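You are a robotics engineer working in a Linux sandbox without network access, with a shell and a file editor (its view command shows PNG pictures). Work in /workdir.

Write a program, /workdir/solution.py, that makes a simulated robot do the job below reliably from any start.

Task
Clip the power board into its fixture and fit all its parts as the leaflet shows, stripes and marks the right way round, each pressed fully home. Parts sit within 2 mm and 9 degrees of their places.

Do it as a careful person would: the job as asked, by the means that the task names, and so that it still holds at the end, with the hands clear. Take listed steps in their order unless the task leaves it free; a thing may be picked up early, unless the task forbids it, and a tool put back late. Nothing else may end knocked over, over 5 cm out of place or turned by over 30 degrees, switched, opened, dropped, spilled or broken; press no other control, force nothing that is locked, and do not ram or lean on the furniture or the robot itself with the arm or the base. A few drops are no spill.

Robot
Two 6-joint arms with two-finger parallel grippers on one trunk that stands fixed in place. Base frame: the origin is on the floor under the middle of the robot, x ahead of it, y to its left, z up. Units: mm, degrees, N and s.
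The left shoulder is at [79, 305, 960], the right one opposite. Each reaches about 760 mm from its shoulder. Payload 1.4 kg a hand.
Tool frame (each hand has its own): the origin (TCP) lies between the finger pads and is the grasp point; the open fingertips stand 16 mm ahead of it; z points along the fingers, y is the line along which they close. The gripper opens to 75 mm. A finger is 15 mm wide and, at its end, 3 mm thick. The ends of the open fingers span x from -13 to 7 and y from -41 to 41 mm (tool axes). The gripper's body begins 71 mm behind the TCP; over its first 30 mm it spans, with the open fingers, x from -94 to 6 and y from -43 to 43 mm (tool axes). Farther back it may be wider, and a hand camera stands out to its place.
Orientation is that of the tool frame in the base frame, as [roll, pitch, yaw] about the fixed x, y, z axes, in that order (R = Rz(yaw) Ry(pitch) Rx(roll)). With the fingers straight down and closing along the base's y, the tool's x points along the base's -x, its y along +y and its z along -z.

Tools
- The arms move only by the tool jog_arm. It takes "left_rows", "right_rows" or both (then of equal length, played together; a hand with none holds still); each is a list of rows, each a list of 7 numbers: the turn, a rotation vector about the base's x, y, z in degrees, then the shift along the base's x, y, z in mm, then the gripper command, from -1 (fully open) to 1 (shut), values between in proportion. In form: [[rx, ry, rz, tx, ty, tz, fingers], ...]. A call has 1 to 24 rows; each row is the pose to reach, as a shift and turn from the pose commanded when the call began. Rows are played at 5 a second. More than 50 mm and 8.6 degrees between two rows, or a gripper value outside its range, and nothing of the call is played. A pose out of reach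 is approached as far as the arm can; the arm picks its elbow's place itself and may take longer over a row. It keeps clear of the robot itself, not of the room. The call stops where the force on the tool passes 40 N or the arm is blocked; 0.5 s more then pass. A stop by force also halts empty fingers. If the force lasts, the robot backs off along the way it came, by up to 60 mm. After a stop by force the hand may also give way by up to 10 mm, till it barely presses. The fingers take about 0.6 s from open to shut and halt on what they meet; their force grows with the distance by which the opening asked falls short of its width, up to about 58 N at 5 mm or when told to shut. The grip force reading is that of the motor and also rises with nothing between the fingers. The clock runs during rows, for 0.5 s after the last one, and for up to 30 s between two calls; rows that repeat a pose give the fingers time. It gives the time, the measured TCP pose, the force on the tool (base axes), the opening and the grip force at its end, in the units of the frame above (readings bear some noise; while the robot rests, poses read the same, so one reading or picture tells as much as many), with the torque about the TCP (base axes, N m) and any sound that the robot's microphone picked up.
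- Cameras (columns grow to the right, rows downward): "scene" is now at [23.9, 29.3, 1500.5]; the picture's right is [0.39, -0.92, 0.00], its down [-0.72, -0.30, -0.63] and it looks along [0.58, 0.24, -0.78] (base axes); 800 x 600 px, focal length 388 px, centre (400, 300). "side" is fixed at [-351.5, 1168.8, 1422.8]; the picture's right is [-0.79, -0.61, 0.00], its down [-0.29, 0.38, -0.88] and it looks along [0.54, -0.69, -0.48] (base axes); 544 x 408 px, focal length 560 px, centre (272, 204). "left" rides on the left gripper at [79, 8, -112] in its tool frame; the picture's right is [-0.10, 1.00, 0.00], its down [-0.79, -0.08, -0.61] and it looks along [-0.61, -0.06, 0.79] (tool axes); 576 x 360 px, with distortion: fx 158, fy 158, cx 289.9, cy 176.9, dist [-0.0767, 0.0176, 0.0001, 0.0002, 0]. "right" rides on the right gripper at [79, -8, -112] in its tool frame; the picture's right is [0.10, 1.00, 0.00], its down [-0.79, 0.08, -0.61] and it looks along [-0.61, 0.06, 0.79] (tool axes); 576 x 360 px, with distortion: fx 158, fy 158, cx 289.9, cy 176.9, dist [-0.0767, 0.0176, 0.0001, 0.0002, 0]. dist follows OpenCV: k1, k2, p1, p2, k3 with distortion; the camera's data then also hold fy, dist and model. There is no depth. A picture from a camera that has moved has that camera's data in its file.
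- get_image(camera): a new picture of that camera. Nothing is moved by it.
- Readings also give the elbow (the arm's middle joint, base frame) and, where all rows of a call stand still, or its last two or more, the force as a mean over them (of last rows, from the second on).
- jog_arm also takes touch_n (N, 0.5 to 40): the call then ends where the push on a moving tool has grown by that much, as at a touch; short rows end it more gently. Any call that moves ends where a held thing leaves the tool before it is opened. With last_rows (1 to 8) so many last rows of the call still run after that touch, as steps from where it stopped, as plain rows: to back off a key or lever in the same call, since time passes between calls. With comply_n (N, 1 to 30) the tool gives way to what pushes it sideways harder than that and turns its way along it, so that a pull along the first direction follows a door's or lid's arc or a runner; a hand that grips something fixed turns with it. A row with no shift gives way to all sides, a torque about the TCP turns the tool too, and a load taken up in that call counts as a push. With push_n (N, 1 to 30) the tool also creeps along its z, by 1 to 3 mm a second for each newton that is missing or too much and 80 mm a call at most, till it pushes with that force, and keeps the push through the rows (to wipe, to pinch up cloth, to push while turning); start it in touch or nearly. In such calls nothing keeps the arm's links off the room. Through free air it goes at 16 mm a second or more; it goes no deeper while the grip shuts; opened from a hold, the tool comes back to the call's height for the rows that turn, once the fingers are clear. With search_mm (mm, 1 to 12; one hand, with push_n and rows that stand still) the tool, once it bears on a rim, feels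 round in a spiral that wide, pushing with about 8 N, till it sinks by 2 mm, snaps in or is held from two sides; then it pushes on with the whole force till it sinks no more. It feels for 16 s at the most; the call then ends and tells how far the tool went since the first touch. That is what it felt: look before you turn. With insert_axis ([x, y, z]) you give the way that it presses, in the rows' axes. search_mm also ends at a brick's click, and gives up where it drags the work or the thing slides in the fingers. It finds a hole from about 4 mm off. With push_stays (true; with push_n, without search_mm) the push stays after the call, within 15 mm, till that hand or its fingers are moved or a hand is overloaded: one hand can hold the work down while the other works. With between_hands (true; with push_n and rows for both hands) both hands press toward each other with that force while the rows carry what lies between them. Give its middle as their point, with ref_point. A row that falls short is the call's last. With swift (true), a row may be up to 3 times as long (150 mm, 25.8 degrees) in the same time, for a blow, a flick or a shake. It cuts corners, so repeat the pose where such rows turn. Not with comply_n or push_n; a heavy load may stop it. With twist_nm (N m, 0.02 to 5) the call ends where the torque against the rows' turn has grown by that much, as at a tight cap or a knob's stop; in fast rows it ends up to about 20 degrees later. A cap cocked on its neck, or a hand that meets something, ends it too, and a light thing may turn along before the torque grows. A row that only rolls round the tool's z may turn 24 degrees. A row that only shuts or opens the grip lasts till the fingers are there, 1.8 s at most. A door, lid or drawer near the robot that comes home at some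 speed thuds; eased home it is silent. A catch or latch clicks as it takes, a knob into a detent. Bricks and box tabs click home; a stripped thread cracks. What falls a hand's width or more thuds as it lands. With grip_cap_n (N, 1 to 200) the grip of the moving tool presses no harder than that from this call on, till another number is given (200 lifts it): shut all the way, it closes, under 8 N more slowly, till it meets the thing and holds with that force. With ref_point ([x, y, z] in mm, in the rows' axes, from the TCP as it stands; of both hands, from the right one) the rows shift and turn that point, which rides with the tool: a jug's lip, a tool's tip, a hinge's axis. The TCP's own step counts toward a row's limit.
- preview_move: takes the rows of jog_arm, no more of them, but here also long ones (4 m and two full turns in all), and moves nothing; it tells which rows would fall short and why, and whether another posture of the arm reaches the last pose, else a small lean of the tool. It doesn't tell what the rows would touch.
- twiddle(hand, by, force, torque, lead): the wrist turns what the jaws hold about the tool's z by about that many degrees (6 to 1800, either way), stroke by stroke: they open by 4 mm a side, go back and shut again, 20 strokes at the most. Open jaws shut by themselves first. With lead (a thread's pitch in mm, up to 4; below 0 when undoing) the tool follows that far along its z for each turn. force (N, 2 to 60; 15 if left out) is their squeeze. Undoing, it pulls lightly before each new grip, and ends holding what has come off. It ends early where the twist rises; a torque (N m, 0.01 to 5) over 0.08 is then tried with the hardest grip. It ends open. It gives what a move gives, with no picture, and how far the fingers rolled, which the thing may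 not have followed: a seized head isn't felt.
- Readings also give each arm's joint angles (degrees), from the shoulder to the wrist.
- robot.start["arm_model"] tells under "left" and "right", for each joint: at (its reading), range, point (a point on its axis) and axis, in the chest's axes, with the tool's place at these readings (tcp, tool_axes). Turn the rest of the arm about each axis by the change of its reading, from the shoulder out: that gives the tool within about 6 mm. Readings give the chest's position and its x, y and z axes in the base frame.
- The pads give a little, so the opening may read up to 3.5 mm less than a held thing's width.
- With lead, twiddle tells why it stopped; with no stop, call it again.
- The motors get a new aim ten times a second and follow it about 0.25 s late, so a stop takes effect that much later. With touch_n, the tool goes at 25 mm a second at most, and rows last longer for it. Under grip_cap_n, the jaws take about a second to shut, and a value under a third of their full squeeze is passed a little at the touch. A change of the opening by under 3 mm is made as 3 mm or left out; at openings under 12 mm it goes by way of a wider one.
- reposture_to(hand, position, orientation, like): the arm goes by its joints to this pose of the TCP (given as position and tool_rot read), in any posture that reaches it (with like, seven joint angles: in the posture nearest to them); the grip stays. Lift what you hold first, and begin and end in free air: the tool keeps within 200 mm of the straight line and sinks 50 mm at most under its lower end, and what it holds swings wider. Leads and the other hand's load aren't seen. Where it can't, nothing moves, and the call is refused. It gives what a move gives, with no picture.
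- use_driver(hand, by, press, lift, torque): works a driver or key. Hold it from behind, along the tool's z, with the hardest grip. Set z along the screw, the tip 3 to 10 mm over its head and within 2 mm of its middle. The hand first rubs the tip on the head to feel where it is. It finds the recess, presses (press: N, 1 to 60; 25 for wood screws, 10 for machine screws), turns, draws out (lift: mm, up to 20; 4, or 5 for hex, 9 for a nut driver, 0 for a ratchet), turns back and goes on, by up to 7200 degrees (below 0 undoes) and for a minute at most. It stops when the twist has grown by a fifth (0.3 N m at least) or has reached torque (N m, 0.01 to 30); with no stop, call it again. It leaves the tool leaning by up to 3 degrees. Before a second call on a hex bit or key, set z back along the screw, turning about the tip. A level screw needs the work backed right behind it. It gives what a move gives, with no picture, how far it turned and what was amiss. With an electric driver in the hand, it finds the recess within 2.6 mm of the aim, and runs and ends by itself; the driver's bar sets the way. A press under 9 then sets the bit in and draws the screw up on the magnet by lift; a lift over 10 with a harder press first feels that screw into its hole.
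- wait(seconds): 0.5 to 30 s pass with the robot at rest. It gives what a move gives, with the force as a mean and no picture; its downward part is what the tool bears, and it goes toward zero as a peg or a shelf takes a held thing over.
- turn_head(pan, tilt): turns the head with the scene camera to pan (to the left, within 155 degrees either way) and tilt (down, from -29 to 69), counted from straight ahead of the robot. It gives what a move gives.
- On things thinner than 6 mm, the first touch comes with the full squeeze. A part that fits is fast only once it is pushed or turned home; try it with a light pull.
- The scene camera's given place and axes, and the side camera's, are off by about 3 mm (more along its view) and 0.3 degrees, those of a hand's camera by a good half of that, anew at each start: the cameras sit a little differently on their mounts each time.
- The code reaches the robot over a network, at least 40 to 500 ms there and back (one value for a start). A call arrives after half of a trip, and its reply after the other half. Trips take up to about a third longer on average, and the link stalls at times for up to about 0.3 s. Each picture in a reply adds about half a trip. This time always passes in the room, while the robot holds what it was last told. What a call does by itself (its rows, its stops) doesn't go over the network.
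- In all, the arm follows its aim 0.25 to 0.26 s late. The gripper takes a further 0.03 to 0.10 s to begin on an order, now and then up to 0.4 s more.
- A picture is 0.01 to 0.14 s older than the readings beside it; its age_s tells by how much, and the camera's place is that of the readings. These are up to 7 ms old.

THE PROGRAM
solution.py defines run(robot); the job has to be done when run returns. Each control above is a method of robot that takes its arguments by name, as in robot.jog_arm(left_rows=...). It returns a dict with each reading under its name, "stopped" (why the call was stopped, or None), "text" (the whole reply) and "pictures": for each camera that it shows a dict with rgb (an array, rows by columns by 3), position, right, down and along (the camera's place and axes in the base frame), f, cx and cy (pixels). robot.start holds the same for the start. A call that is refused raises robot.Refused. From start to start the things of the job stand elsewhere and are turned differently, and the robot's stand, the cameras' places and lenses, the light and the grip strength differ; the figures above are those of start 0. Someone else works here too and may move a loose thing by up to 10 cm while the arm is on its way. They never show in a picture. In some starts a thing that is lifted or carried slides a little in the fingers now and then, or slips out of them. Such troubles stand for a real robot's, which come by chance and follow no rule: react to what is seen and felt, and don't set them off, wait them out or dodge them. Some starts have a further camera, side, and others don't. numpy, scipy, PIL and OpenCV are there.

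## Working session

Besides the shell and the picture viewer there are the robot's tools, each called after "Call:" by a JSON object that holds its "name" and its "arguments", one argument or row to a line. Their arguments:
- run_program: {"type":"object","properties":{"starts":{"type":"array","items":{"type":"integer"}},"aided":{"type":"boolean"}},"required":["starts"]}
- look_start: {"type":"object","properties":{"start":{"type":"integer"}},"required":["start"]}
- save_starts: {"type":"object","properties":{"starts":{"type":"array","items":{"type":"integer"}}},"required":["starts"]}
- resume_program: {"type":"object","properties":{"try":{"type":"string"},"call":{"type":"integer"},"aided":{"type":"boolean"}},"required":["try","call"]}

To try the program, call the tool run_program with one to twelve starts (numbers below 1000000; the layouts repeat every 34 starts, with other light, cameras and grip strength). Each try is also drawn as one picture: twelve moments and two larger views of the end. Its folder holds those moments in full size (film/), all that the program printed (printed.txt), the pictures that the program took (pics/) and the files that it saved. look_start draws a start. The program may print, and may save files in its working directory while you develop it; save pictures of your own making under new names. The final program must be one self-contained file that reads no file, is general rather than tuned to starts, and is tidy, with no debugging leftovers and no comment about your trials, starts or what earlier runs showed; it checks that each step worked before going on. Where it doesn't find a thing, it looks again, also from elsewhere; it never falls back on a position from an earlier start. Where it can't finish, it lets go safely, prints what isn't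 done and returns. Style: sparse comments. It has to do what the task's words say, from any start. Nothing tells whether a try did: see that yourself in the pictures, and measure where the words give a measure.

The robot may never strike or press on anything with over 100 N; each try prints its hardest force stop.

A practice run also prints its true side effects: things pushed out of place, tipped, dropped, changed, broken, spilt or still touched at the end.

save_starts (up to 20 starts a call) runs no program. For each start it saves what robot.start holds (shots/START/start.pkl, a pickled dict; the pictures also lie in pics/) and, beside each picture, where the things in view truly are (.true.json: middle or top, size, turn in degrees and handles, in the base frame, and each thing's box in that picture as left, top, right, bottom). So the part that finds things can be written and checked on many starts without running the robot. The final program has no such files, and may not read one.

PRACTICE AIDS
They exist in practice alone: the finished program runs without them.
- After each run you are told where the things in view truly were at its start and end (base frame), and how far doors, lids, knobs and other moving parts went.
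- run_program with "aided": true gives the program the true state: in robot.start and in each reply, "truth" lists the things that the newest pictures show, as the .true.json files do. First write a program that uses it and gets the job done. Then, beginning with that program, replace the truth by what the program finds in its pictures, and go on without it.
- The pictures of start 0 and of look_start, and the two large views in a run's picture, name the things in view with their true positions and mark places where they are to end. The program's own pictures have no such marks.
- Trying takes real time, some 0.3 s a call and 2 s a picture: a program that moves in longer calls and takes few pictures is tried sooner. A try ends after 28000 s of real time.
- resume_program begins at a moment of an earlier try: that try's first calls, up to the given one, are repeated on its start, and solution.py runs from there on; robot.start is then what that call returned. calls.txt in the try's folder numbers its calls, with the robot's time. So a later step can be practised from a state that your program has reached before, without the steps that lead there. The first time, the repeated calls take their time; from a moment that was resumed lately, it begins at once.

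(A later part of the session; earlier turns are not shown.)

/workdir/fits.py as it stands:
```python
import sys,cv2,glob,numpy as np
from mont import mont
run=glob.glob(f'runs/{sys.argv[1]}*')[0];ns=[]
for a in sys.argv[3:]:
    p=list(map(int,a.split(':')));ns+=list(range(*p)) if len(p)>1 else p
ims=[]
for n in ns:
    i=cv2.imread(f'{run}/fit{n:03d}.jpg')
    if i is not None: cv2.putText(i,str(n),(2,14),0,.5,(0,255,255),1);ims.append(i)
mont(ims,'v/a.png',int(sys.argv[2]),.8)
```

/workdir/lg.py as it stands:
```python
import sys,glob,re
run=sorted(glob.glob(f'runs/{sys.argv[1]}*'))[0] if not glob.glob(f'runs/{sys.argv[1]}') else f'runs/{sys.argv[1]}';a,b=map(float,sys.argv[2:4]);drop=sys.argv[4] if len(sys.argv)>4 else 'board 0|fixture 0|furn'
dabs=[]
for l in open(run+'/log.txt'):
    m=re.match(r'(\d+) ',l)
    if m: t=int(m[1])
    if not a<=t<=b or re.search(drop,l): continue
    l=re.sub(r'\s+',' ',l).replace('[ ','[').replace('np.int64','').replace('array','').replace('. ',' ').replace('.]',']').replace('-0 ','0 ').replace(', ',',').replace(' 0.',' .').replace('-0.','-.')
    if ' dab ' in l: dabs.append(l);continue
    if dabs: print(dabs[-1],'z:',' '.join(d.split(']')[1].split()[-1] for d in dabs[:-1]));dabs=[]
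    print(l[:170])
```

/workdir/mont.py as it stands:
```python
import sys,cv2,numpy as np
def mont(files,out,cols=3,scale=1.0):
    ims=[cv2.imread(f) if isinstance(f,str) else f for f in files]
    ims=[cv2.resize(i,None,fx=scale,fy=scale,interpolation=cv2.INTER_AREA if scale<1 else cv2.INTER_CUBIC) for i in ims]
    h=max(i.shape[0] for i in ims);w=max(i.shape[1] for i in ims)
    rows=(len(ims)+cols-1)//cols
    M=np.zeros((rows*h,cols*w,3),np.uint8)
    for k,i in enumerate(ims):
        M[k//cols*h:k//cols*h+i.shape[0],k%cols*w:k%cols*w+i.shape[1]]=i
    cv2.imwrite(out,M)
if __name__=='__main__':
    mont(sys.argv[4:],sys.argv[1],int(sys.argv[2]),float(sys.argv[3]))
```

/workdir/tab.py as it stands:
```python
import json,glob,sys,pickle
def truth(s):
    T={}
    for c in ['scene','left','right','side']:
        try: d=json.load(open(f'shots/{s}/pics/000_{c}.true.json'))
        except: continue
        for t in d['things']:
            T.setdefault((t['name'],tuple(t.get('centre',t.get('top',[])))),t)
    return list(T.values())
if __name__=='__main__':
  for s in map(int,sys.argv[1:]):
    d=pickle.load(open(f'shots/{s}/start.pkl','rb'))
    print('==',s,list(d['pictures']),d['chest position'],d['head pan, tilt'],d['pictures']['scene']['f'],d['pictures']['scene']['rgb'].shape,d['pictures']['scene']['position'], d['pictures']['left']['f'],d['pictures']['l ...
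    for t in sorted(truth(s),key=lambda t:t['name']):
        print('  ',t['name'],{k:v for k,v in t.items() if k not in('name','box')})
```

```bash
cd /workdir && cat src/d_robot.py; python lg.py 036_start0 60 210
```

```text
# ---------------------------------------------------------------- the robot and what it knows

class Trouble(Exception):
    """A step did not go as it should."""


class Belief:
    """The joint uncertainty of the arms' errors and the things' poses."""

    def __init__(self):
        self.cov, self.spans = np.zeros((0, 0)), {}

    def reset(self, owner, cov):
        if owner not in self.spans:
            self.spans[owner] = slice(len(self.cov), len(self.cov) + len(cov))
            self.cov = np.pad(self.cov, (0, len(cov)))
        span = self.spans[owner]
        self.cov[span], self.cov[:, span] = 0, 0
        self.cov[span, span] = cov

    def of(self, owner):
        return self.cov[self.spans[owner], self.spans[owner]]

    def blur(self, owner, cov, first=0, keep=1.0):
        span = slice(self.spans[owner].start + first, self.spans[owner].start + first + len(cov))
        self.cov[span] *= keep
        self.cov[:, span] *= keep
        self.cov[span, span] += cov

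    def effect(self, owner, J, first=0):
        H, start = np.zeros((6, len(self.cov))), self.spans[owner].start + first
        H[:, start:start + J.shape[1]] = J
        return H

    def update(self, H, before, after, change):
        K = self.cov @ H.T @ np.linalg.inv(before)
        self.cov -= K @ (before - after) @ K.T
        self.cov = (self.cov + self.cov.T) / 2
        for owner, span in self.spans.items():
            owner.correct(K[span] @ change)


class Thing:
    """Something to be moved; its pose T is given in the tool frame while an arm holds it."""

    def __init__(self, belief, name, kind, T, cov):
        self.belief, self.name, self.kind, self.model = belief, name, kind, kind.model
        self.width, self.rivals, self.eyes, self.slot = 0, [], [], None
        self.put(T, cov)

    def put(self, T, cov, holder=None):
        self.T, self.holder, self.gauged = T, holder, None
        self.belief.reset(self, cov)

    def correct(self, change):
        self.T = self.T @ twist(change)

    @property
    def world(self):
        return self.holder.tool @ self.T if self.holder else self.T

    @property
    def middle(self):
        return apply(self.world, self.model.middle)

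    @property
    def grasp(self):
        return Grasps(inv(self.T)[None], np.array([self.width]), np.zeros(1))

    def doubt(self, shift, turn):
        """A spread about the middle, along the axes of the world or of the tool that holds it."""
        return spread(shift, turn, pose(self.T[:3, :3].T, self.model.middle))

    @property
    def doubtful(self):
        return any(score > -40 for _, score in self.rivals)

    def suspect(self, flips, score):
        """Takes further ways in which the part may be turned into account."""
        for F in flips:
            known = np.array([np.eye(4)] + [way for way, _ in self.rivals])
            if angle(F @ self.kind.alike[:, None], known).min() > 20:
                self.rivals.append((F, score))

    def unsettle(self):
        """Allows for a round part having rolled."""
        for S in self.kind.spins(30):
            self.suspect([S], -angle(S, np.eye(4)) / 6)

    def effect(self):
        H = self.belief.effect(self, np.eye(6))
        return H + adjoint(inv(self.T)) @ self.holder.effect() if self.holder else H


TIP = np.array([0.0, 0.0, 12.0])
MIDDLE = pose(None, (450, 0, 760))
WOBBLE = spread(1.3, 0.35, pose(None, (-20, 0, -60)))


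class Arm:
    """One arm. Its errors are those of its stand, its joints' zeros, the posture at hand and its camera's seat."""

    def __init__(self, rig, hand):
        self.rig, self.hand, self.belief = rig, hand, rig.belief
        self.errors, self.droop, self.lag = np.zeros(24), rad([0, -0.1, -0.12, 0, 0, 0]), np.zeros(6)
        self.order, self.q, self.opening, self.strain, self.clamped = None, None, 75.0, np.zeros(6), 0
        self.belief.reset(self, block_diag(spread(15, 1), np.diag(rad([2.0] * 6) ** 2), WOBBLE, spread(2.5, 0.25)))

    def read(self, reply, anew):
        self.reading = pose(Rotation.from_euler("xyz", reply[self.hand + "_tool_rot"], degrees=True).as_matrix(),
                            reply[self.hand + "_position"])
        self.force, self.gap = np.array(reply[self.hand + "_force"]), reply[self.hand + "_finger_gap"]
        q = inverse(self.hand, self.reading)
        if self.q is not None:
            moved = np.abs(q - self.q)
            keep = math.exp(-deg(moved.sum()) / 90)
            self.errors[12:18] *= keep
            self.belief.blur(self, (1 - keep ** 2) * WOBBLE, 12, keep)
            pull = np.tanh((inverse(self.hand, self.order) - self.droop - self.strain / STIFFNESS - q) / (0.4 * FRICTION))
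            self.lag = np.where(moved > rad(0.6), pull, np.clip(self.lag + (q - self.q) / BACKLASH, -1, 1))
        if anew:
            self.order = self.reading
        self.q, self.bent = q, sag(self.hand, q) - BACKLASH * self.lag - GIVE * self.strain

    def correct(self, change):
        self.errors += change

    @property
    def stand(self):
        return MIDDLE @ twist(self.errors[:6]) @ inv(MIDDLE)

    def poses(self, q):
        """Where the tool truly is at these readings."""
        return self.stand @ forward(self.hand, q + self.errors[6:12] + self.bent) @ twist(self.errors[12:18])

    def joints(self, T):
        """The readings at which the tool is truly at these poses."""
        q = inverse(self.hand, inv(self.stand) @ T @ inv(twist(self.errors[12:18]))) - self.errors[6:12]
        return q - (sag(self.hand, q) if q.ndim == 1 else self.bent)

    @property
    def tool(self):
        return self.poses(self.q)

    @property
    def tip(self):
        return apply(self.tool, TIP)

    @property
    def eye(self):
        return apply(self.tool, self.seat[:3, 3])

    @property
    def seat(self):
        return mount(self.hand) @ twist(self.errors[18:])

    def effect(self):
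        """How the errors move the tool, in its own frame."""
        frames = links(self.hand, self.q + self.errors[6:12])
        ways, points = axes(self.hand, frames)
        back = inv(frames[-1])
        by_joints = adjoint(back) @ np.vstack([np.cross(points, ways).T, ways.T])
        return self.belief.effect(self, np.hstack([adjoint(back @ MIDDLE), by_joints, np.eye(6)]))

    def play(self, orders, **options):
        """Runs through poses of the robot's own reckoning; tells whether nothing held it up."""
        for k in range(0, len(orders), 24):
            part = orders[k:k + 24]
            rows = [[*deg(rotvec(T[:3, :3] @ self.order[:3, :3].T)).tolist(), *(T[:3, 3] - self.order[:3, 3]).tolist(), self.squeeze]
                    for T in part]
            reply = self.rig.robot.jog_arm(**{self.hand + "_rows": rows}, **options)
            short = "out of reach" in reply["text"]
            if reply["stopped"] or short:
                self.strain = np.zeros(6)
                self.rig.take(reply, self)
                if short:
                    self.reset()
            else:
                self.order = part[-1]
                self.rig.take(reply)
            if self.gap < self.clamped - 4:
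                raise Trouble(f"the {self.hand} hand lost its hold")
            if reply["stopped"] or short:
                return False
        return True

    def follow(self, path, push=0.0, at=None, **options):
        """Runs through joint angles, leading each joint by its friction, and comes to bear down on a point."""
        most, last, orders = FRICTION + BACKLASH, self.q - BACKLASH * self.lag - GIVE * self.strain, []
        give, before = GIVE + 1 / STIFFNESS, self.strain
        lead = np.clip(inverse(self.hand, self.order) - last - self.droop - give * before, -most, most)
        ways, points = axes(self.hand, links(self.hand, self.q + self.errors[6:12]))
        lever = apply(inv(self.stand), self.tip if at is None else at) - points
        self.strain = np.cross(ways, lever) @ (-push / 1000 * self.stand[2, :3])
        for q, strain in zip(path, np.linspace(before, self.strain, len(path) + 1)[1:]):
            share = np.minimum(np.abs(q - last) / rad(0.08), 1)
            lead, last = lead + share * (most * np.sign(q - last) - lead), q
            orders.append(forward(self.hand, np.clip(q + lead + self.droop + give * strain, *(LIMITS + (0.005, -0.005)).T)))
        return self.play(fill(self.order, orders), **options)

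    def glide(self, *goals, step=15, **options):
        """Moves the tool along straight lines."""
        return self.follow([self.joints(T) for T in fill(self.tool, goals, step, step / 3)], **options)

    def settle(self, goal, within=1.0, step=8):
        """Glides to a pose, and makes up for what friction leaves short."""
        for _ in range(4):
            if not self.glide(goal, step=step):
                raise Trouble(f"the {self.hand} hand was stopped")
            if norm(self.tip - apply(goal, TIP)) < within:
                break

    def bear(self, push, at=None):
        """Goes over to a downward force where the tool stands."""
        return self.follow([self.joints(self.tool)] * int(2 + max(push, 2 * norm(self.strain)) / 4), push, at)

    def reset(self):
        """Makes the robot's order known again, in free air; edges away from the trunk if that is refused."""
        robot = self.rig.robot
        for _ in range(4):
            self.order, turn = self.reading, Rotation.from_matrix(self.reading[:3, :3]).as_euler("xyz", degrees=True)
            try:
                return self.rig.take(robot.reposture_to(hand=self.hand, position=self.order[:3, 3].tolist(), orientation=turn.tolist(),
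                                                        like=self.rig.reply[self.hand + "_joint angles"]))
            except robot.Refused:
                away = [15, 0, 8] if berth(self.hand, self.q) < 50 else [0, 10 * SIDE[self.hand], 15]
                self.rig.take(robot.jog_arm(**{self.hand + "_rows": [[0, 0, 0, *away, self.squeeze]]}), self)

    @property
    def squeeze(self):
        return float(np.clip(1 - self.opening / 37.5, -1, 1))

    def grip(self, opening, **options):
        self.opening, self.clamped = opening, 0
        self.play([self.order], **options)


def fill(start, goals, step=49, turn=8.4):
    """Poses along straight lines through the goals, in steps of limited size."""
    poses = []
    for goal in goals:
        d, v = goal[:3, 3] - start[:3, 3], Rotation.from_matrix(goal[:3, :3] @ start[:3, :3].T).as_rotvec()
        n = math.ceil(max(norm(d) / step, deg(norm(v)) / turn, 1))
        poses += [pose(rotation(v * k / n) @ start[:3, :3], start[:3, 3] + d * k / n) for k in range(1, n + 1)]
        start = goal
    return poses


class Rig:
    """The robot's controls and cameras."""

    def __init__(self, robot):
        self.robot, self.reply, self.belief = robot, robot.start, Belief()
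        self.arms = {hand: Arm(self, hand) for hand in SIDE}
        self.lenses = {name: Lens(robot.start["pictures"][name]) for name in ("scene", *SIDE)}
        for arm in self.arms.values():
            arm.read(robot.start, True)

    def take(self, reply, stopped=None):
        self.reply = reply
        for arm in self.arms.values():
            arm.read(reply, arm is stopped)

    def picture(self, name):
        data = self.robot.get_image(camera=name)["pictures"][name]
        R = Rotation.from_matrix(np.stack([data["right"], data["down"], data["along"]], 1)).as_matrix()
        return Picture(self.lenses[name], data["rgb"], pose(R, data["position"]))
82 ident 16 [510.7 216.4] relay 1032 m0.83 p0.92 | 
82 weigh 8 [(0,0,361),(1,0,125),(2,0,105),(5,0,97)] 
88 ident 17 [466.7 213 ] regulato -435 m0.12 p-.18 | fuse 190 m0.80 p0.85 | 
88 weigh 3 [(0,0,116),(1,0,31),(2,0,-21)] 
88 == 1 empty the fixture call 42 cpu 21 MB 203 
94 see 18 l relay .9 169 .71 [-1 1 0 -1 -1 0] |T 1 1 -2 y0 t2 
101 see 19 l relay .83 150 .92 [2 0 0 0 0 0] |T 0 0 -1 y0 t2 
102 see 20 l relay .77 79 .91 [0 0 0 0 0 0] |T 1 -1 -1 y0 t2 
106 seize left True 28.3 29 [-.5 0 0 0 0 0 ] 
107 see 21 l relay .83 15 .9 [0 0 0 -2 0 0] |T 0 -1 -1 y0 t2 
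116 see 22 l relay .88 104 .71 [-2 0 0 4 3 3] |T 1 0 -1 y4 t5 
121 see 23 l relay .86 408 .92 [3 -2 0 -3 -3 -4] |T 0 -3 -1 y0 t1 
123 see 24 l fuse .21 -119 -.3 [0 0 0 0 0 0] |T -56 4 1 y-128 t-117 
123 see 25 l fuse .7 -21 -.61 [0 0 0 0 0 0] |T -56 4 1 y-128 t-117 
125 see 26 l fuse .84 -21 .13 [0 0 0 0 0 0] |T -56 4 1 y-128 t-117 
125 see 27 l fuse .67 -28 .74 [4 40 28 -6 -6 28] |T -58 -45 3 y-100 t-114 
131 see 28 l fuse .42 -71 -.02 [0 0 0 0 0 0] |T -58 -45 3 y-100 t-114 
131 see 29 l fuse .68 11 .7 [-18 23 12 2 2 -14] |T -30 -59 6 y-114 t-115 
139 see 30 l fuse .94 80 .04 [0 0 0 0 0 0] |T -30 -59 6 y-114 t-115 
139 see 31 l fuse .65 91 .01 [0 0 0 0 0 0] |T -30 -59 6 y-114 t-115 
144 see 32 l fuse .63 -19 -1.47 [0 0 0 0 0 0] |T -30 -59 6 y-114 t-115 
144 see 33 l fuse .81 40 -.45 [0 0 0 0 0 0] |T -30 -59 6 y-114 t-115 
146 see 34 l fuse .8 -10 -1.01 [0 0 0 0 0 0] |T -30 -59 6 y-114 t-115 
146 see 35 l fuse .71 65 -.91 [0 0 0 0 0 0] |T -30 -59 6 y-114 t-115 
146 TROUBLE the fuse is not where it was 
146 == 2 lay the board in call 72 cpu 35 MB 203 
152 weigh 2 [(0,0,4748),(1,0,-1404)] 
152 plan board inf None None 
172 seize left False 30.4 0 [0 0 0 0 0 0] 
174 TROUBLE the board is not where it was 
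183 TROUBLE the board is not where it was 
187 TROUBLE the board is not where it was 
191 TROUBLE the board is not where it was 
195 TROUBLE the board is not where it was 
200 TROUBLE the board is not where it was 
200 FAILED the board is not where it was 
```

```bash
cd /workdir && rm -f v/*; python fits.py 036_start0 3 17 24 26 27 29 31; grep -h "==" runs/035_start17/log.txt | tail -15; python - <<'E'
import json
from tab import *
t=truth(0)
for x in (t if isinstance(t,list) else t.values()):
    print(x if not isinstance(x,dict) else {k:v for k,v in x.items() if k in('name','centre','yaw','tilt')})
E
```

```text
350 == 8 fit the header call 170 cpu 0
445 == 9 fit the fuse call 224 cpu 8
554 == 10 fit the choke call 258 cpu 60
1220 == 11 fit the small capacitor call 562 cpu 113
1407 == 12 fit the small capacitor call 664 cpu 132
1787 == 13 fit the relay call 843 cpu 182
1848 == 14 fit the relay call 877 cpu 187
1942 == 15 fit the four-way terminal call 926 cpu 198
2209 == 16 fit the three-way terminal call 1064 cpu 230
{'name': 'power board', 'centre': [473.0, 584.0, 763.0], 'yaw': -154.0, 'tilt': 7}
{'name': 'signal header', 'centre': [611.0, 58.0, 746.0], 'yaw': -21.0, 'tilt': 70}
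{'name': 'small capacitor', 'centre': [463.0, 198.0, 749.0], 'yaw': 99.0, 'tilt': 90}
{'name': 'small capacitor', 'centre': [657.0, -78.0, 748.0], 'yaw': 151.0, 'tilt': 90}
{'name': 'board relay', 'centre': [504.0, 203.0, 754.0], 'yaw': -111.0, 'tilt': 0}
{'name': 'board relay', 'centre': [394.0, -172.0, 753.0], 'yaw': -86.0, 'tilt': 0}
{'name': 'ring choke', 'centre': [261.0, 592.0, 758.0], 'yaw': -173.0, 'tilt': 10}
{'name': 'transformer', 'centre': [502.0, -254.0, 759.0], 'yaw': -86.0, 'tilt': 0}
{'name': 'three-way terminal', 'centre': [284.0, 354.0, 747.0], 'yaw': -124.0, 'tilt': 90}
{'name': 'four-way terminal', 'centre': [343.0, 62.0, 747.0], 'yaw': -125.0, 'tilt': 90}
{'name': 'large capacitor', 'centre': [221.0, 641.0, 752.0], 'yaw': 151.0, 'tilt': 90}
{'name': 'large capacitor', 'centre': [235.0, 473.0, 752.0], 'yaw': 72.0, 'tilt': 90}
{'name': 'finned regulator', 'centre': [671.0, 148.0, 751.0], 'yaw': -112.0, 'tilt': 90}
{'name': 'cartridge fuse', 'centre': [530.0, 198.0, 746.0], 'yaw': -50.0, 'tilt': 150}
{'name': 'narrow kitting plate', 'centre': [325.0, 504.0, 744.0], 'yaw': -79.0, 'tilt': 0}
{'name': 'front left swing clip', 'centre': [441.0, 327.0, 759.0]}
```

View /workdir/v/a.png

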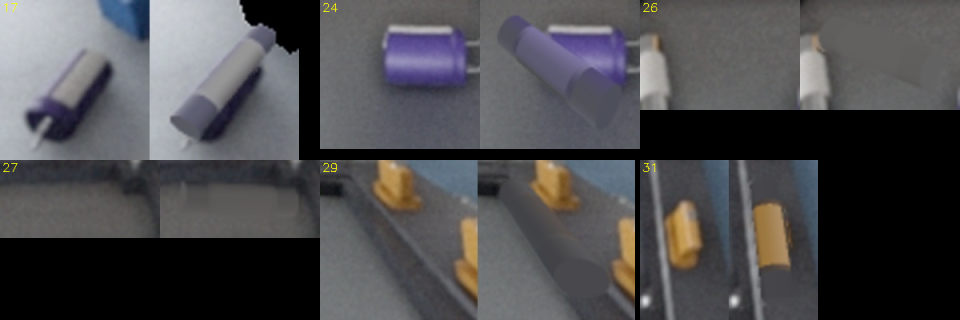

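```bash
cd /workdir && cat src/c_vision.py
```

```text
# ---------------------------------------------------------------- seeing: draw a model, compare it with a picture

def blur(img, sigma):
    return cv2.GaussianBlur(img, (0, 0), sigma).reshape(img.shape)


def grow(mask, n):
    return cv2.dilate(mask.astype(np.uint8), cv2.getStructuringElement(cv2.MORPH_ELLIPSE, (2 * n + 1,) * 2)) > 0


def fill_in(img, known, sigma=1.5):
    """Spreads the known pixels of a picture over the rest."""
    w = known.astype(np.float32)[..., None]
    total, weight = 1e-6 * (img * w).sum((0, 1)) / max(w.sum(), 1), 1e-6
    for s, share in ((sigma, 1.0), (3 * sigma, 0.003)):
        total, weight = total + share * blur(img * w, s), weight + share * blur(w, s)
    return np.where(w > 0, img, total / weight).astype(np.float32)


class Lens:
    def __init__(self, data):
        self.f, self.centre = data["f"], np.array([data["cx"], data["cy"]]) - 0.5
        self.dist = list(data.get("dist", [0.0] * 5))
        self.height, self.width = data["rgb"].shape[:2]
        self.softness = 1.0
        grid = np.stack(np.meshgrid(np.arange(-1, self.width + 1), np.arange(-1, self.height + 1)), -1).astype(float)
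        xy = (grid - self.centre) / self.f
        for _ in range(25 if any(self.dist) else 0):
            xy += 0.7 * (grid - self.pixels(xy)) / self.f
        self.slopes = xy.astype(np.float32)

    def pixels(self, xy):
        k1, k2, p1, p2 = self.dist[:4]
        x, y = xy[..., 0], xy[..., 1]
        r2 = x * x + y * y
        scale = 1 + r2 * (k1 + k2 * r2) + 2 * (p1 * y + p2 * x)
        return np.stack([x * scale + p2 * r2, y * scale + p1 * r2], -1) * self.f + self.centre

    def project(self, P):
        return self.pixels(np.clip(P[..., :2] / np.maximum(P[..., 2:], 1.0), -4, 4))

    def rays(self, box, fine=1):
        u0, v0, u1, v1 = box
        xy = self.slopes[v0:v1 + 2, u0:u1 + 2]
        if fine > 1:
            xy = cv2.resize(xy, None, fx=fine, fy=fine, interpolation=cv2.INTER_LINEAR)
        xy = xy[fine:-fine, fine:-fine]
        return np.dstack([xy, np.ones(xy.shape[:2], np.float32)])

    def window(self, T, solid, pad):
        """The pixels that a solid may cover, with its frame T given in the camera's."""
        P = apply(T, solid.corners)
        if P[:, 2].max() < 5:
            return 0, 0, 0, 0
        if solid.half.max() > 15:
            P = (P[:, None, None] + (P[None, :, None] - P[:, None, None]) * np.linspace(0, 0.5, 5)[:, None]).reshape(-1, 3)
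        uv = self.project(P)
        size = (self.width, self.height)
        lo, hi = np.clip(np.floor(uv.min(0)) - pad, 0, size), np.clip(np.ceil(uv.max(0)) + pad + 1, 0, size)
        return int(lo[0]), int(lo[1]), int(hi[0]), int(hi[1])


@dataclass
class Picture:
    lens: Lens
    rgb: np.ndarray
    camera: np.ndarray
    others: list = field(default_factory=list)

    def project(self, P):
        return self.lens.project(apply(inv(self.camera), P))

    def ray(self, u, v):
        at = np.full((1, 1, 2), (u + 1, v + 1), np.float32)
        return self.camera[:3, :3] @ [*cv2.remap(self.lens.slopes, at, None, cv2.INTER_LINEAR, borderMode=cv2.BORDER_REPLICATE)[0, 0], 1]

    def on_plane(self, uv, point, normal):
        d, eye = self.ray(*uv), self.camera[:3, 3]
        return eye + d * ((point - eye) @ normal) / (d @ normal)


def cast(lens, model, T, box, fine=1):
    """Depth, paint and normal for each ray in a window; T is the model's frame in the camera's."""
    eye = inv(T)[:3, 3].astype(np.float32)
    rays = lens.rays(box, fine) @ T[:3, :3].astype(np.float32)
    D = np.ascontiguousarray(np.moveaxis(rays, 2, 0))
    D[np.abs(D) < 1e-6] = 1e-6
    depth = np.full(D.shape[1:], np.inf, np.float32)
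    which = np.zeros(D.shape[1:], np.int16)
    for k, solid in enumerate(model.solids):
        u0, v0, u1, v1 = lens.window(T, solid, 1) if depth.size > 6000 else box
        cut = np.s_[max(v0 - box[1], 0) * fine:max(v1 - box[1], 0) * fine, max(u0 - box[0], 0) * fine:max(u1 - box[0], 0) * fine]
        d, o, half = D[(slice(None),) + cut], (eye - solid.centre).astype(np.float32), solid.half.astype(np.float32)
        enter, leave = np.float32(1), depth[cut]
        for plane in solid.planes.astype(np.float32):
            toward = np.tensordot(plane[:3], d, 1)
            t = -(plane[:3] @ eye + plane[3]) / toward
            enter, leave = np.where(toward < 0, np.maximum(enter, t), enter), np.where(toward > 0, np.minimum(leave, t), leave)
        for a in range(3) if solid.axis is None else (solid.axis,):
            mid, reach = -o[a] / d[a], half[a] / np.abs(d[a])
            enter, leave = np.maximum(enter, mid - reach), np.minimum(leave, mid + reach)
        if solid.axis is not None:
            a, b = (solid.axis + 1) % 3, (solid.axis + 2) % 3
            dd = d[a] * d[a] + d[b] * d[b]
            mid = -(o[a] * d[a] + o[b] * d[b]) / dd
            reach = np.sqrt(np.maximum(half[a] ** 2 * dd - (o[a] * d[b] - o[b] * d[a]) ** 2, 0)) / dd
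            enter, leave = np.maximum(enter, mid - reach), np.minimum(leave, mid + reach)
        hit = enter < leave
        depth[cut][hit], which[cut][hit] = enter[hit], k
    return depth, which, rays, eye


class Drawing:
    """A model as a camera would see it, split into layers of one paint and one direction each."""

    def __init__(self, lens, model, T, box, fine=2):
        depth, which, rays, eye = cast(lens, model, T, box, fine)
        h, w = depth.shape[0] // fine, depth.shape[1] // fine
        v, u = np.nonzero(np.isfinite(depth))
        k, t = which[v, u], depth[v, u]
        P = eye + rays[v, u] * t[:, None]
        centres, halves, axes, paints = (np.array([getattr(s, n) for s in model.solids], float)[k]
                                         for n in ("centre", "half", "axis", "paint"))
        rel = P - centres
        face = np.argmax(np.abs(rel) - halves, 1)
        N = np.eye(3)[face] * np.sign(rel)
        along = np.arange(3) == axes[:, None]
        curved = along.any(1) & (((np.abs(rel) - halves) * along).sum(1) < -0.01)
        N[curved] = (rel / halves * ~along)[curved]
        for n, solid in enumerate(model.solids):
            if len(solid.planes):
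                N[k == n] = solid.planes[np.argmax(P[k == n] @ solid.planes[:, :3].T + solid.planes[:, 3], 1), :3]
        paints = paints.astype(int)
        if model.marks:
            model.marks(P, N, paints)
        cell = (v // fine) * w + u // fine
        cells, groups, shares = np.repeat(cell, 3), (6 * paints[:, None] + 2 * np.arange(3) + (N < 0)).ravel(), (N * N).ravel()
        used = shares > 1e-3
        cells, groups, shares = cells[used], groups[used], shares[used]
        if model.ink is not None:
            top = (paints == PAINT["resist"]) & (N[:, 2] > 0.9)
            col, row = (P[top, 0] + 100) / INK_STEP, (65 - P[top, 1]) / INK_STEP
            ink = model.ink[np.clip(row.astype(int), 0, model.ink.shape[0] - 1), np.clip(col.astype(int), 0, model.ink.shape[1] - 1)]
            cells, groups, shares = np.r_[cells, cell[top]], np.r_[groups, np.full(len(ink), 6 * PAINT["ink"] + 4)], np.r_[shares, ink]
        present = np.bincount(groups, minlength=1) > 0
        self.groups = np.flatnonzero(present)
        n = max(len(self.groups), 1)
        layers = np.bincount(cells * n + (np.cumsum(present) - 1)[groups], shares, h * w * n) / fine ** 2
        self.layers = layers.reshape(h, w, n).astype(np.float32)
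        count = np.bincount(cell, minlength=h * w).reshape(h, w)
        self.cover = (count / fine ** 2).astype(np.float32)
        self.depth = (np.bincount(cell, t, h * w).reshape(h, w) / np.maximum(count, 1)).astype(np.float32)

    def colours(self, up, ground):
        """Expected colour of each layer, lit from above (up, in the model's frame); bare alloy mirrors the ground."""
        facing = up[self.groups % 6 // 2] * (1 - 2 * (self.groups % 2))
        mirror = (0.8 * (self.groups // 6 == PAINT["alloy"]) * np.clip(1 - 1.5 * facing, 0, 1))[:, None]
        return (COLOURS[self.groups // 6] * (0.68 + 0.32 * facing)[:, None] * (1 - mirror) + 0.85 * mirror * ground).astype(np.float32)


def nearest(picture, box):
    """Depth of the other things in a window."""
    u0, v0, u1, v1 = box
    depth = np.full((v1 - v0, u1 - u0), np.inf, np.float32)
    for model, T in picture.others:
        T = inv(picture.camera) @ T
        a0, b0, a1, b1 = picture.lens.window(T, model.box, 1)
        a0, b0, a1, b1 = max(a0, u0), max(b0, v0), min(a1, u1), min(b1, v1)
        if a0 < a1 and b0 < b1:
            cut = np.s_[b0 - v0:b1 - v0, a0 - u0:a1 - u0]
            depth[cut] = np.minimum(depth[cut], cast(picture.lens, model, T, (a0, b0, a1, b1))[0])
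    return depth


def band(img, weight, scale, wide):
    """What is left of a picture between a fine and a wide blur, from the pixels that count."""
    def mean(s):
        return blur(img * weight, s) / (blur(weight, s) + 1e-4)
    return (mean(scale) if scale > 0.3 else img) - mean(wide)


HUES = (1.6 * np.eye(3) - 0.3).astype(np.float32)


def slope(img, axis):
    return cv2.Sobel(img, -1, 1 - axis, axis, ksize=1, scale=0.5).reshape(img.shape)


class Comparison:
    """A drawing laid over a picture, with its colours adapted to the light."""

    def __init__(self, picture, model, T, scale, fine=2):
        self.lens, self.T = picture.lens, inv(picture.camera) @ T
        self.box = u0, v0, u1, v1 = self.lens.window(self.T, model.box, int(6 + 4 * scale))
        self.count, self.cut = 0, np.s_[v0:v1, u0:u1]
        if u1 - u0 < 8 or v1 - v0 < 8:
            return
        drawing = Drawing(self.lens, model, self.T, self.box, fine)
        inside = drawing.cover > 0
        if inside.sum() < 10:
            return
        self.seen = seen = picture.rgb[self.cut].astype(np.float32)
        depth = fill_in(drawing.depth[..., None], inside)[..., 0]
        free = ~grow(nearest(picture, self.box) < np.where(inside, depth, np.inf), 1 + int(scale > 1))
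        soft = self.lens.softness
        ground = fill_in(seen, free & ~grow(inside, int(round(1 + soft + 1.5 * scale))), 1.5 + scale)
        layers, cover = blur(drawing.layers, soft), blur(drawing.cover, soft)[..., None]
        behind = ground * (1 - cover)
        region = free & (cover[..., 0] > 0.02)
        self.visible = (free & inside).sum() / inside.sum()
        if region.sum() < 10:
            return
        A, b, usual = layers[region], (seen - behind)[region], drawing.colours(T[2, :3], ground[region].mean(0))
        guess = A @ usual
        usual *= np.clip((guess * b).sum() / (guess * guess).sum(), 0.5, 1.7)
        tie = (25 / LEEWAY[drawing.groups // 6]) ** 2 + (0.02 + 0.7 * scale ** 2) * (A * A).sum(0)
        self.tints = np.linalg.solve(A.T @ A + np.diag(tie), A.T @ b + tie[:, None] * usual).astype(np.float32)
        self.drawn = behind + layers @ self.tints
        self.expected = behind + layers @ usual
        self.free, self.region, self.ground, self.groups = free, region, ground, drawing.groups

        weight, wide = free.astype(np.float32)[..., None], 2.2 + 2 * scale
        self.target, source = band(seen @ HUES, weight, scale, wide), band(self.drawn @ HUES, weight, scale, wide)
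        own = layers @ self.tints
        gx, gy = (band((slope(own, k) - ground * slope(cover, k)) @ HUES, weight, scale, wide) for k in (0, 1))
        strength = (gx * gx + gy * gy).sum(2)
        use = grow(inside, int(2 + scale)) & ~grow(~free, 1)
        use[:2], use[-2:], use[:, :2], use[:, -2:] = False, False, False, False
        self.use, self.weight, self.wide = use, weight, wide
        self.trust = use * (1 - np.minimum((layers @ GLITTER[drawing.groups // 6]) ** 2, 0.87))
        if scale > 1.5:
            use = use & (np.add(*np.indices(use.shape)) % 2 == 0) & (np.arange(u1 - u0) % int(scale) == 0)
        if use.sum() > 3000:
            use = use & (strength > np.partition(strength[use], -3000)[-3000])
        v, u = np.nonzero(use)
        self.count = len(u)
        self.points = apply(inv(self.T), self.lens.rays(self.box)[v, u] * depth[v, u, None])
        self.source, self.slope = source[v, u], np.stack([gx[v, u], gy[v, u]], -1)
        self.whole, self.shares = source, self.trust[v, u]

    def sample(self, T):
        uv = (self.lens.project(apply(T, self.points)) - self.box[:2]).astype(np.float32)
        return cv2.remap(self.target, uv[None, :, 0], uv[None, :, 1], cv2.INTER_CUBIC, borderMode=cv2.BORDER_REPLICATE)[0]

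    def refine(self, prior, information, rounds=5):
        """Moves the model to fit; prior is its expected frame in the camera's."""
        T = self.T
        base = self.lens.project(apply(T, self.points))
        steps = np.r_[[0.05] * 3, [0.001] * 3]
        flow = np.stack([self.lens.project(apply(T @ twist(d), self.points)) - base for d in np.diag(steps)], -1) / steps
        J = np.einsum("ncu,nup->ncp", self.slope, flow)
        contrast = (self.slope ** 2).sum((1, 2))
        level = 0.5 * np.percentile(contrast, 80) + 4
        for _ in range(rounds):
            r = self.sample(T) - self.source
            miss = (r * r).sum(1)
            w = self.shares / (contrast + level) / (1 + miss / (2.5 * np.median(miss) + 0.3 * contrast + 10))
            w *= min(1.0, 600 / len(w)) ** 0.5 / 0.6
            Jw = (J * w[:, None, None]).reshape(-1, 6)
            H = Jw.T @ J.reshape(-1, 6)
            step = -np.linalg.solve(H + information, Jw.T @ r.ravel() + information @ untwist(inv(prior) @ T))
            T = T @ twist(step)
        return T, H

    def verdict(self):
        """How well the edges match, how much they explain, and how much better than bare ground the colours do."""
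        seen, drawn, expected = (band(img @ HUES, self.weight, 0.7, self.wide) for img in (self.seen, self.drawn, self.expected))
        ab, aa, bb = (((a * b).sum(2) * self.trust).sum() for a, b in ((seen, drawn), (seen, seen), (drawn, drawn)))
        self.gains = self.trust * sum((2 * squash(seen) * squash(img) - squash(img) ** 2).sum(2) for img in (drawn, expected)) / 2
        seen, expected, ground = (shades(blur(img, 1)) for img in (self.seen, self.expected, self.ground))
        miss, *bare = ((((a - b) ** 2).sum(2) * self.trust)[self.region].sum() for a, b in ((seen, expected), (seen, ground), (expected, ground)))
        return ab / math.sqrt(aa * bb + 1e-6), self.gains.sum(), 1 - (miss + 1) / (max(bare) + 1)


@dataclass
class Estimate:
    T: np.ndarray
    cov: np.ndarray
    match: float = 0.0
    gain: float = 0.0
    presence: float = 0.0
    last: Comparison = None


def fit(picture, model, T, cov, scales=(1.5, 0.7, 0, 0), start=None):
    """The pose of a model that best explains a picture, given a pose T that is known with covariance cov."""
    information, prior = np.linalg.inv(cov), inv(picture.camera) @ T
    result = Estimate(T if start is None else start, cov)
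    for scale in scales:
        comparison = Comparison(picture, model, result.T, scale, 1 if scale > 1 else 2)
        if comparison.count < 12:
            return Estimate(T, cov)
        found, H = comparison.refine(prior, information)
        result = Estimate(picture.camera @ found, np.linalg.inv(H + information))
    return Estimate(result.T, result.cov, *comparison.verdict(), comparison)


def squash(img):
    return img / np.sqrt((img * img).sum(2, keepdims=True) + 150)


def shades(rgb):
    """Two channels of hue, which light and shadow leave alone, and a weak one of brightness."""
    r, g, b = np.moveaxis(np.asarray(rgb, np.float32), -1, 0)
    total = np.maximum(r + g + b, 0) + 45
    return np.stack([230 * (r - g) / total, 135 * (r + g - 2 * b) / total, 32 * np.log(total)], -1)


class Search:
    """Tries many poses of a thing around one place in a picture."""

    def __init__(self, picture, place, size, reach, normal=UP):
        self.picture, self.lens, self.normal = picture, picture.lens, normal
        centre = apply(inv(picture.camera), place)
        self.box = u0, v0, u1, v1 = self.lens.window(pose(None, centre), Solid("black", *[size + reach] * 2, min(size / 3, 15)), 6)
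        self.usable = min(u1 - u0, v1 - v0) > 16
        if not self.usable:
            return
        per_mm = self.lens.f / centre[2]
        self.scale = np.clip(min(0.05 * size, 4) * per_mm, 0.4, 4)
        self.reach = int(reach * per_mm) + 1
        seen = picture.rgb[v0:v1, u0:u1].astype(np.float32)
        free = ~grow(nearest(picture, self.box) < centre[2] + size / 2, 1)
        self.ground = np.median(seen[free] if free.any() else seen.reshape(-1, 3), 0)
        self.light = np.clip(self.ground.sum() / 280, 0.6, 1.2)
        free = free.astype(np.float32)[..., None]
        self.wide = 2.2 + 2 * self.scale
        self.pad = int(size * per_mm)
        pad = ((self.pad,) * 2,) * 2
        self.target = np.pad(squash(band(shades(seen), free, self.scale, self.wide)) * free, pad + ((0, 0),))
        self.free = np.pad(free[..., 0], pad)

    def score(self, model, T):
        """How much of the picture the model explains near T, and the pose shifted along the plane to where it does."""
        C = inv(self.picture.camera) @ T
        box = u0, v0, u1, v1 = self.lens.window(C, model.box, int(self.wide))
        corner, size = np.array([u0 - self.box[0], v0 - self.box[1]]) + self.pad, np.array([u1 - u0, v1 - v0])
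        lo, hi = np.maximum(corner - self.reach, 0), np.minimum(corner + size + self.reach, self.free.shape[::-1])
        cut = np.s_[lo[1]:hi[1], lo[0]:hi[0]]
        if size.min() < 6 or (hi - lo < size).any():
            return -1e9, T
        drawing = Drawing(self.lens, model, C, box, 1)
        if not len(drawing.groups):
            return -1e9, T
        drawn = drawing.layers @ drawing.colours(T[2, :3], self.ground / self.light) * self.light + (1 - drawing.cover[..., None]) * self.ground
        drawn = shades(blur(drawn, self.lens.softness))
        template = squash(blur(drawn, self.scale) - blur(drawn, self.wide))
        template *= grow(drawing.cover > 0, 2)[..., None]
        gain = 2 * cv2.matchTemplate(self.target[cut], template, cv2.TM_CCORR)
        gain -= 0.8 * cv2.matchTemplate(self.free[cut], (template * template).sum(2), cv2.TM_CCORR)
        _, best, _, spot = cv2.minMaxLoc(gain)
        middle = apply(T, model.middle)
        uv = self.picture.project(middle) + spot + lo - corner
        return best, shifted(T, self.picture.on_plane(uv, middle, self.normal) - middle)

    def climb(self, model, gain, T, axes):
        """Turns a pose about some of the world's axes as long as that helps."""
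        for step in rad((12, 12, 6)):
            for axis in axes:
                tries = [self.score(model, turned(T, about(axis, a), apply(T, model.middle))) for a in (-step, step)]
                gain, T = max([(gain, T)] + tries, key=lambda g: g[0])
        return gain, T

    def best(self, model, poses, keep):
        """The best poses that differ from each other."""
        found = []
        for gain, T in sorted((self.score(model, T) for T in poses) if self.usable else [], key=lambda g: -g[0]):
            if gain > 0 and len(found) < keep and all(angle(T, other) > 35 for _, other in found):
                found.append((gain, T))
        return found


def lying(rests, place, level, step=20):
    """Poses of a thing at rest on a level."""
    return [pose(rz(yaw), [*place[:2], level]) @ rest for rest in rests for yaw in rad(np.arange(0, 360, step))]
```

```bash
cd /workdir && python lg.py 036_start7 80 330 'dab|fixture' | cut -c1-110
```

```text
84 see 17 r relay .89 593 .88 [3 -4 0 -1 -1 0] |T 0 0 -1 y1 t0 
90 see 18 r relay .9 228 .85 [-1 1 0 0 0 0] |T 2 0 -1 y1 t0 
92 see 19 r relay .87 196 .84 [0 0 0 0 0 0] |T 2 0 -1 y1 t0 
97 seize right True 12.0 13 [0 -.5 0 -.2 0 .2] 
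99 see 20 r relay .75 44 .91 [0 0 0 0 -2 0] |T 1 1 -2 y0 t2 
99 !! ['stopped in row 9 (right hand): the held thing left the tool; the commanded pose is now the measured on
104 TROUBLE the right hand lost its hold 
105 == 2 lay the board in call 52 cpu 24 MB 193 
109 weigh 2 [(0,0,5468),(1,0,-1109)] 
109 see 21 l board .84 5468 .86 
109 plan board .87 left ((44),([-16 ,-12 ,16 ,-110.5,110.5,29.4])) 
113 see 22 l board .85 4886 .86 
118 see 23 l board .83 3626 .83 
124 seize left True 45.0 44 [-1.4 0 -.1 0 .5 .1] 
126 see 24 l board .82 4347 .83 
130 see 26 l board .84 3864 .88 
136 see 28 l board .84 3960 .87 
151 see 30 l board .83 4604 .88 
151 == 3 shut a clip call 85 cpu 30 MB 226 
154 see 31 l board .83 2684 .85 
166 see 32 l board .78 4373 .85 
166 see 33 l board .76 106 .94 
166 clip (-109,-28) left 88.68 
166 == 4 shut a clip call 96 cpu 31 MB 226 
172 see 34 l board .83 5420 .87 
184 see 35 l board .82 1056 .84 
184 see 36 l board .83 140 .95 
184 clip (-109,28) left 88.33 
184 == 5 shut a clip call 107 cpu 31 MB 226 
194 see 37 r board .77 1780 .73 
204 see 38 r board .82 4332 .89 
204 see 39 r board .78 98 .97 
204 clip (109,-28) right 82.52 
213 see 40 r board .79 1062 .72 
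220 see 41 r board .79 662 .78 
220 see 42 r board .82 116 .96 
220 clip (109,-28) right 89.88 
220 == 6 shut a clip call 127 cpu 33 MB 226 
225 see 43 r board .77 3811 .74 
235 see 44 r board .8 847 .85 
235 see 45 r board .76 95 .94 
235 clip (109,28) right 89.26 
235 == 7 look round call 136 cpu 34 MB 226 
244 furn [(486,0.26),(492,0.26)] 
244 furn [(934,0.83)] 
244 furn [(888,0.87)] 
244 furn [(222,0.51)] 
253 ident 47 [381.7 -447.9] four-way 2005 m0.93 p0.95 | 
253 weigh 8 [(0,0,735),(2,0,438),(4,0,169),(5,0,68)] 
261 ident 48 [676.2 -308.1] header 176 m0.85 p0.71 | fuse 142 m0.91 p0.89 | 
261 weigh 11 [(2,0,187),(1,0,181),(8,0,169),(0,0,159)] 
266 ident 49 [710.9 -323.3] fuse 146 m0.84 p0.91 | header 140 m0.86 p0.94 | 
266 weigh 1 [(0,0,152)] 
270 ident 50 [677.8 -177.2] regulato 214 m0.58 p0.84 | fuse 53 m0.37 p-.19 | 
270 weigh 10 [(0,0,358),(2,0,347),(1,0,-498),(3,0,-575)] 
278 ident 51 [620.5 -143.1] small ca 267 m0.71 p0.57 | fuse 91 m0.56 p-.77 | 
278 weigh 25 [(1,0,148),(23,0,131),(9,0,116),(12,0,106)] 
287 ident 52 [671.3 -270.9] fuse 2 m0.56 p-.97 | 
292 ident 53 [682.5 -51.1] regulato -87 m0.31 p-.12 | fuse 17 m0.64 p0.06 | 
295 ident 54 [677.5 -89.5] regulato -1 m0.26 p0.19 | fuse 70 m0.70 p0.85 | 
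300 ident 55 [673.3 -221.3] fuse 53 m0.69 p0.25 | 
304 ident 56 [616.8 -280.4] relay 567 m0.70 p0.90 | 
304 weigh 6 [(0,0,177),(3,0,133),(1,0,114),(2,0,100)] 
310 ident 57 [812.2 -356.3] 
313 ident 58 [622.4 -322.9] relay 955 m0.83 p0.91 | 
313 weigh 6 [(0,0,396),(1,0,116),(2,0,107),(4,0,48)] 
319 ident 59 [667 -248.9] regulato -108 m0.27 p0.01 | fuse 59 m0.48 p-.49 | 
324 ident 60 [707.9 -217.9] header 74 m0.73 p0.94 | fuse 94 m0.78 p0.84 | 
328 ident 61 [704.7 -118 ] header 85 m0.75 p0.89 | fuse 39 m0.73 p0.40 | 
```

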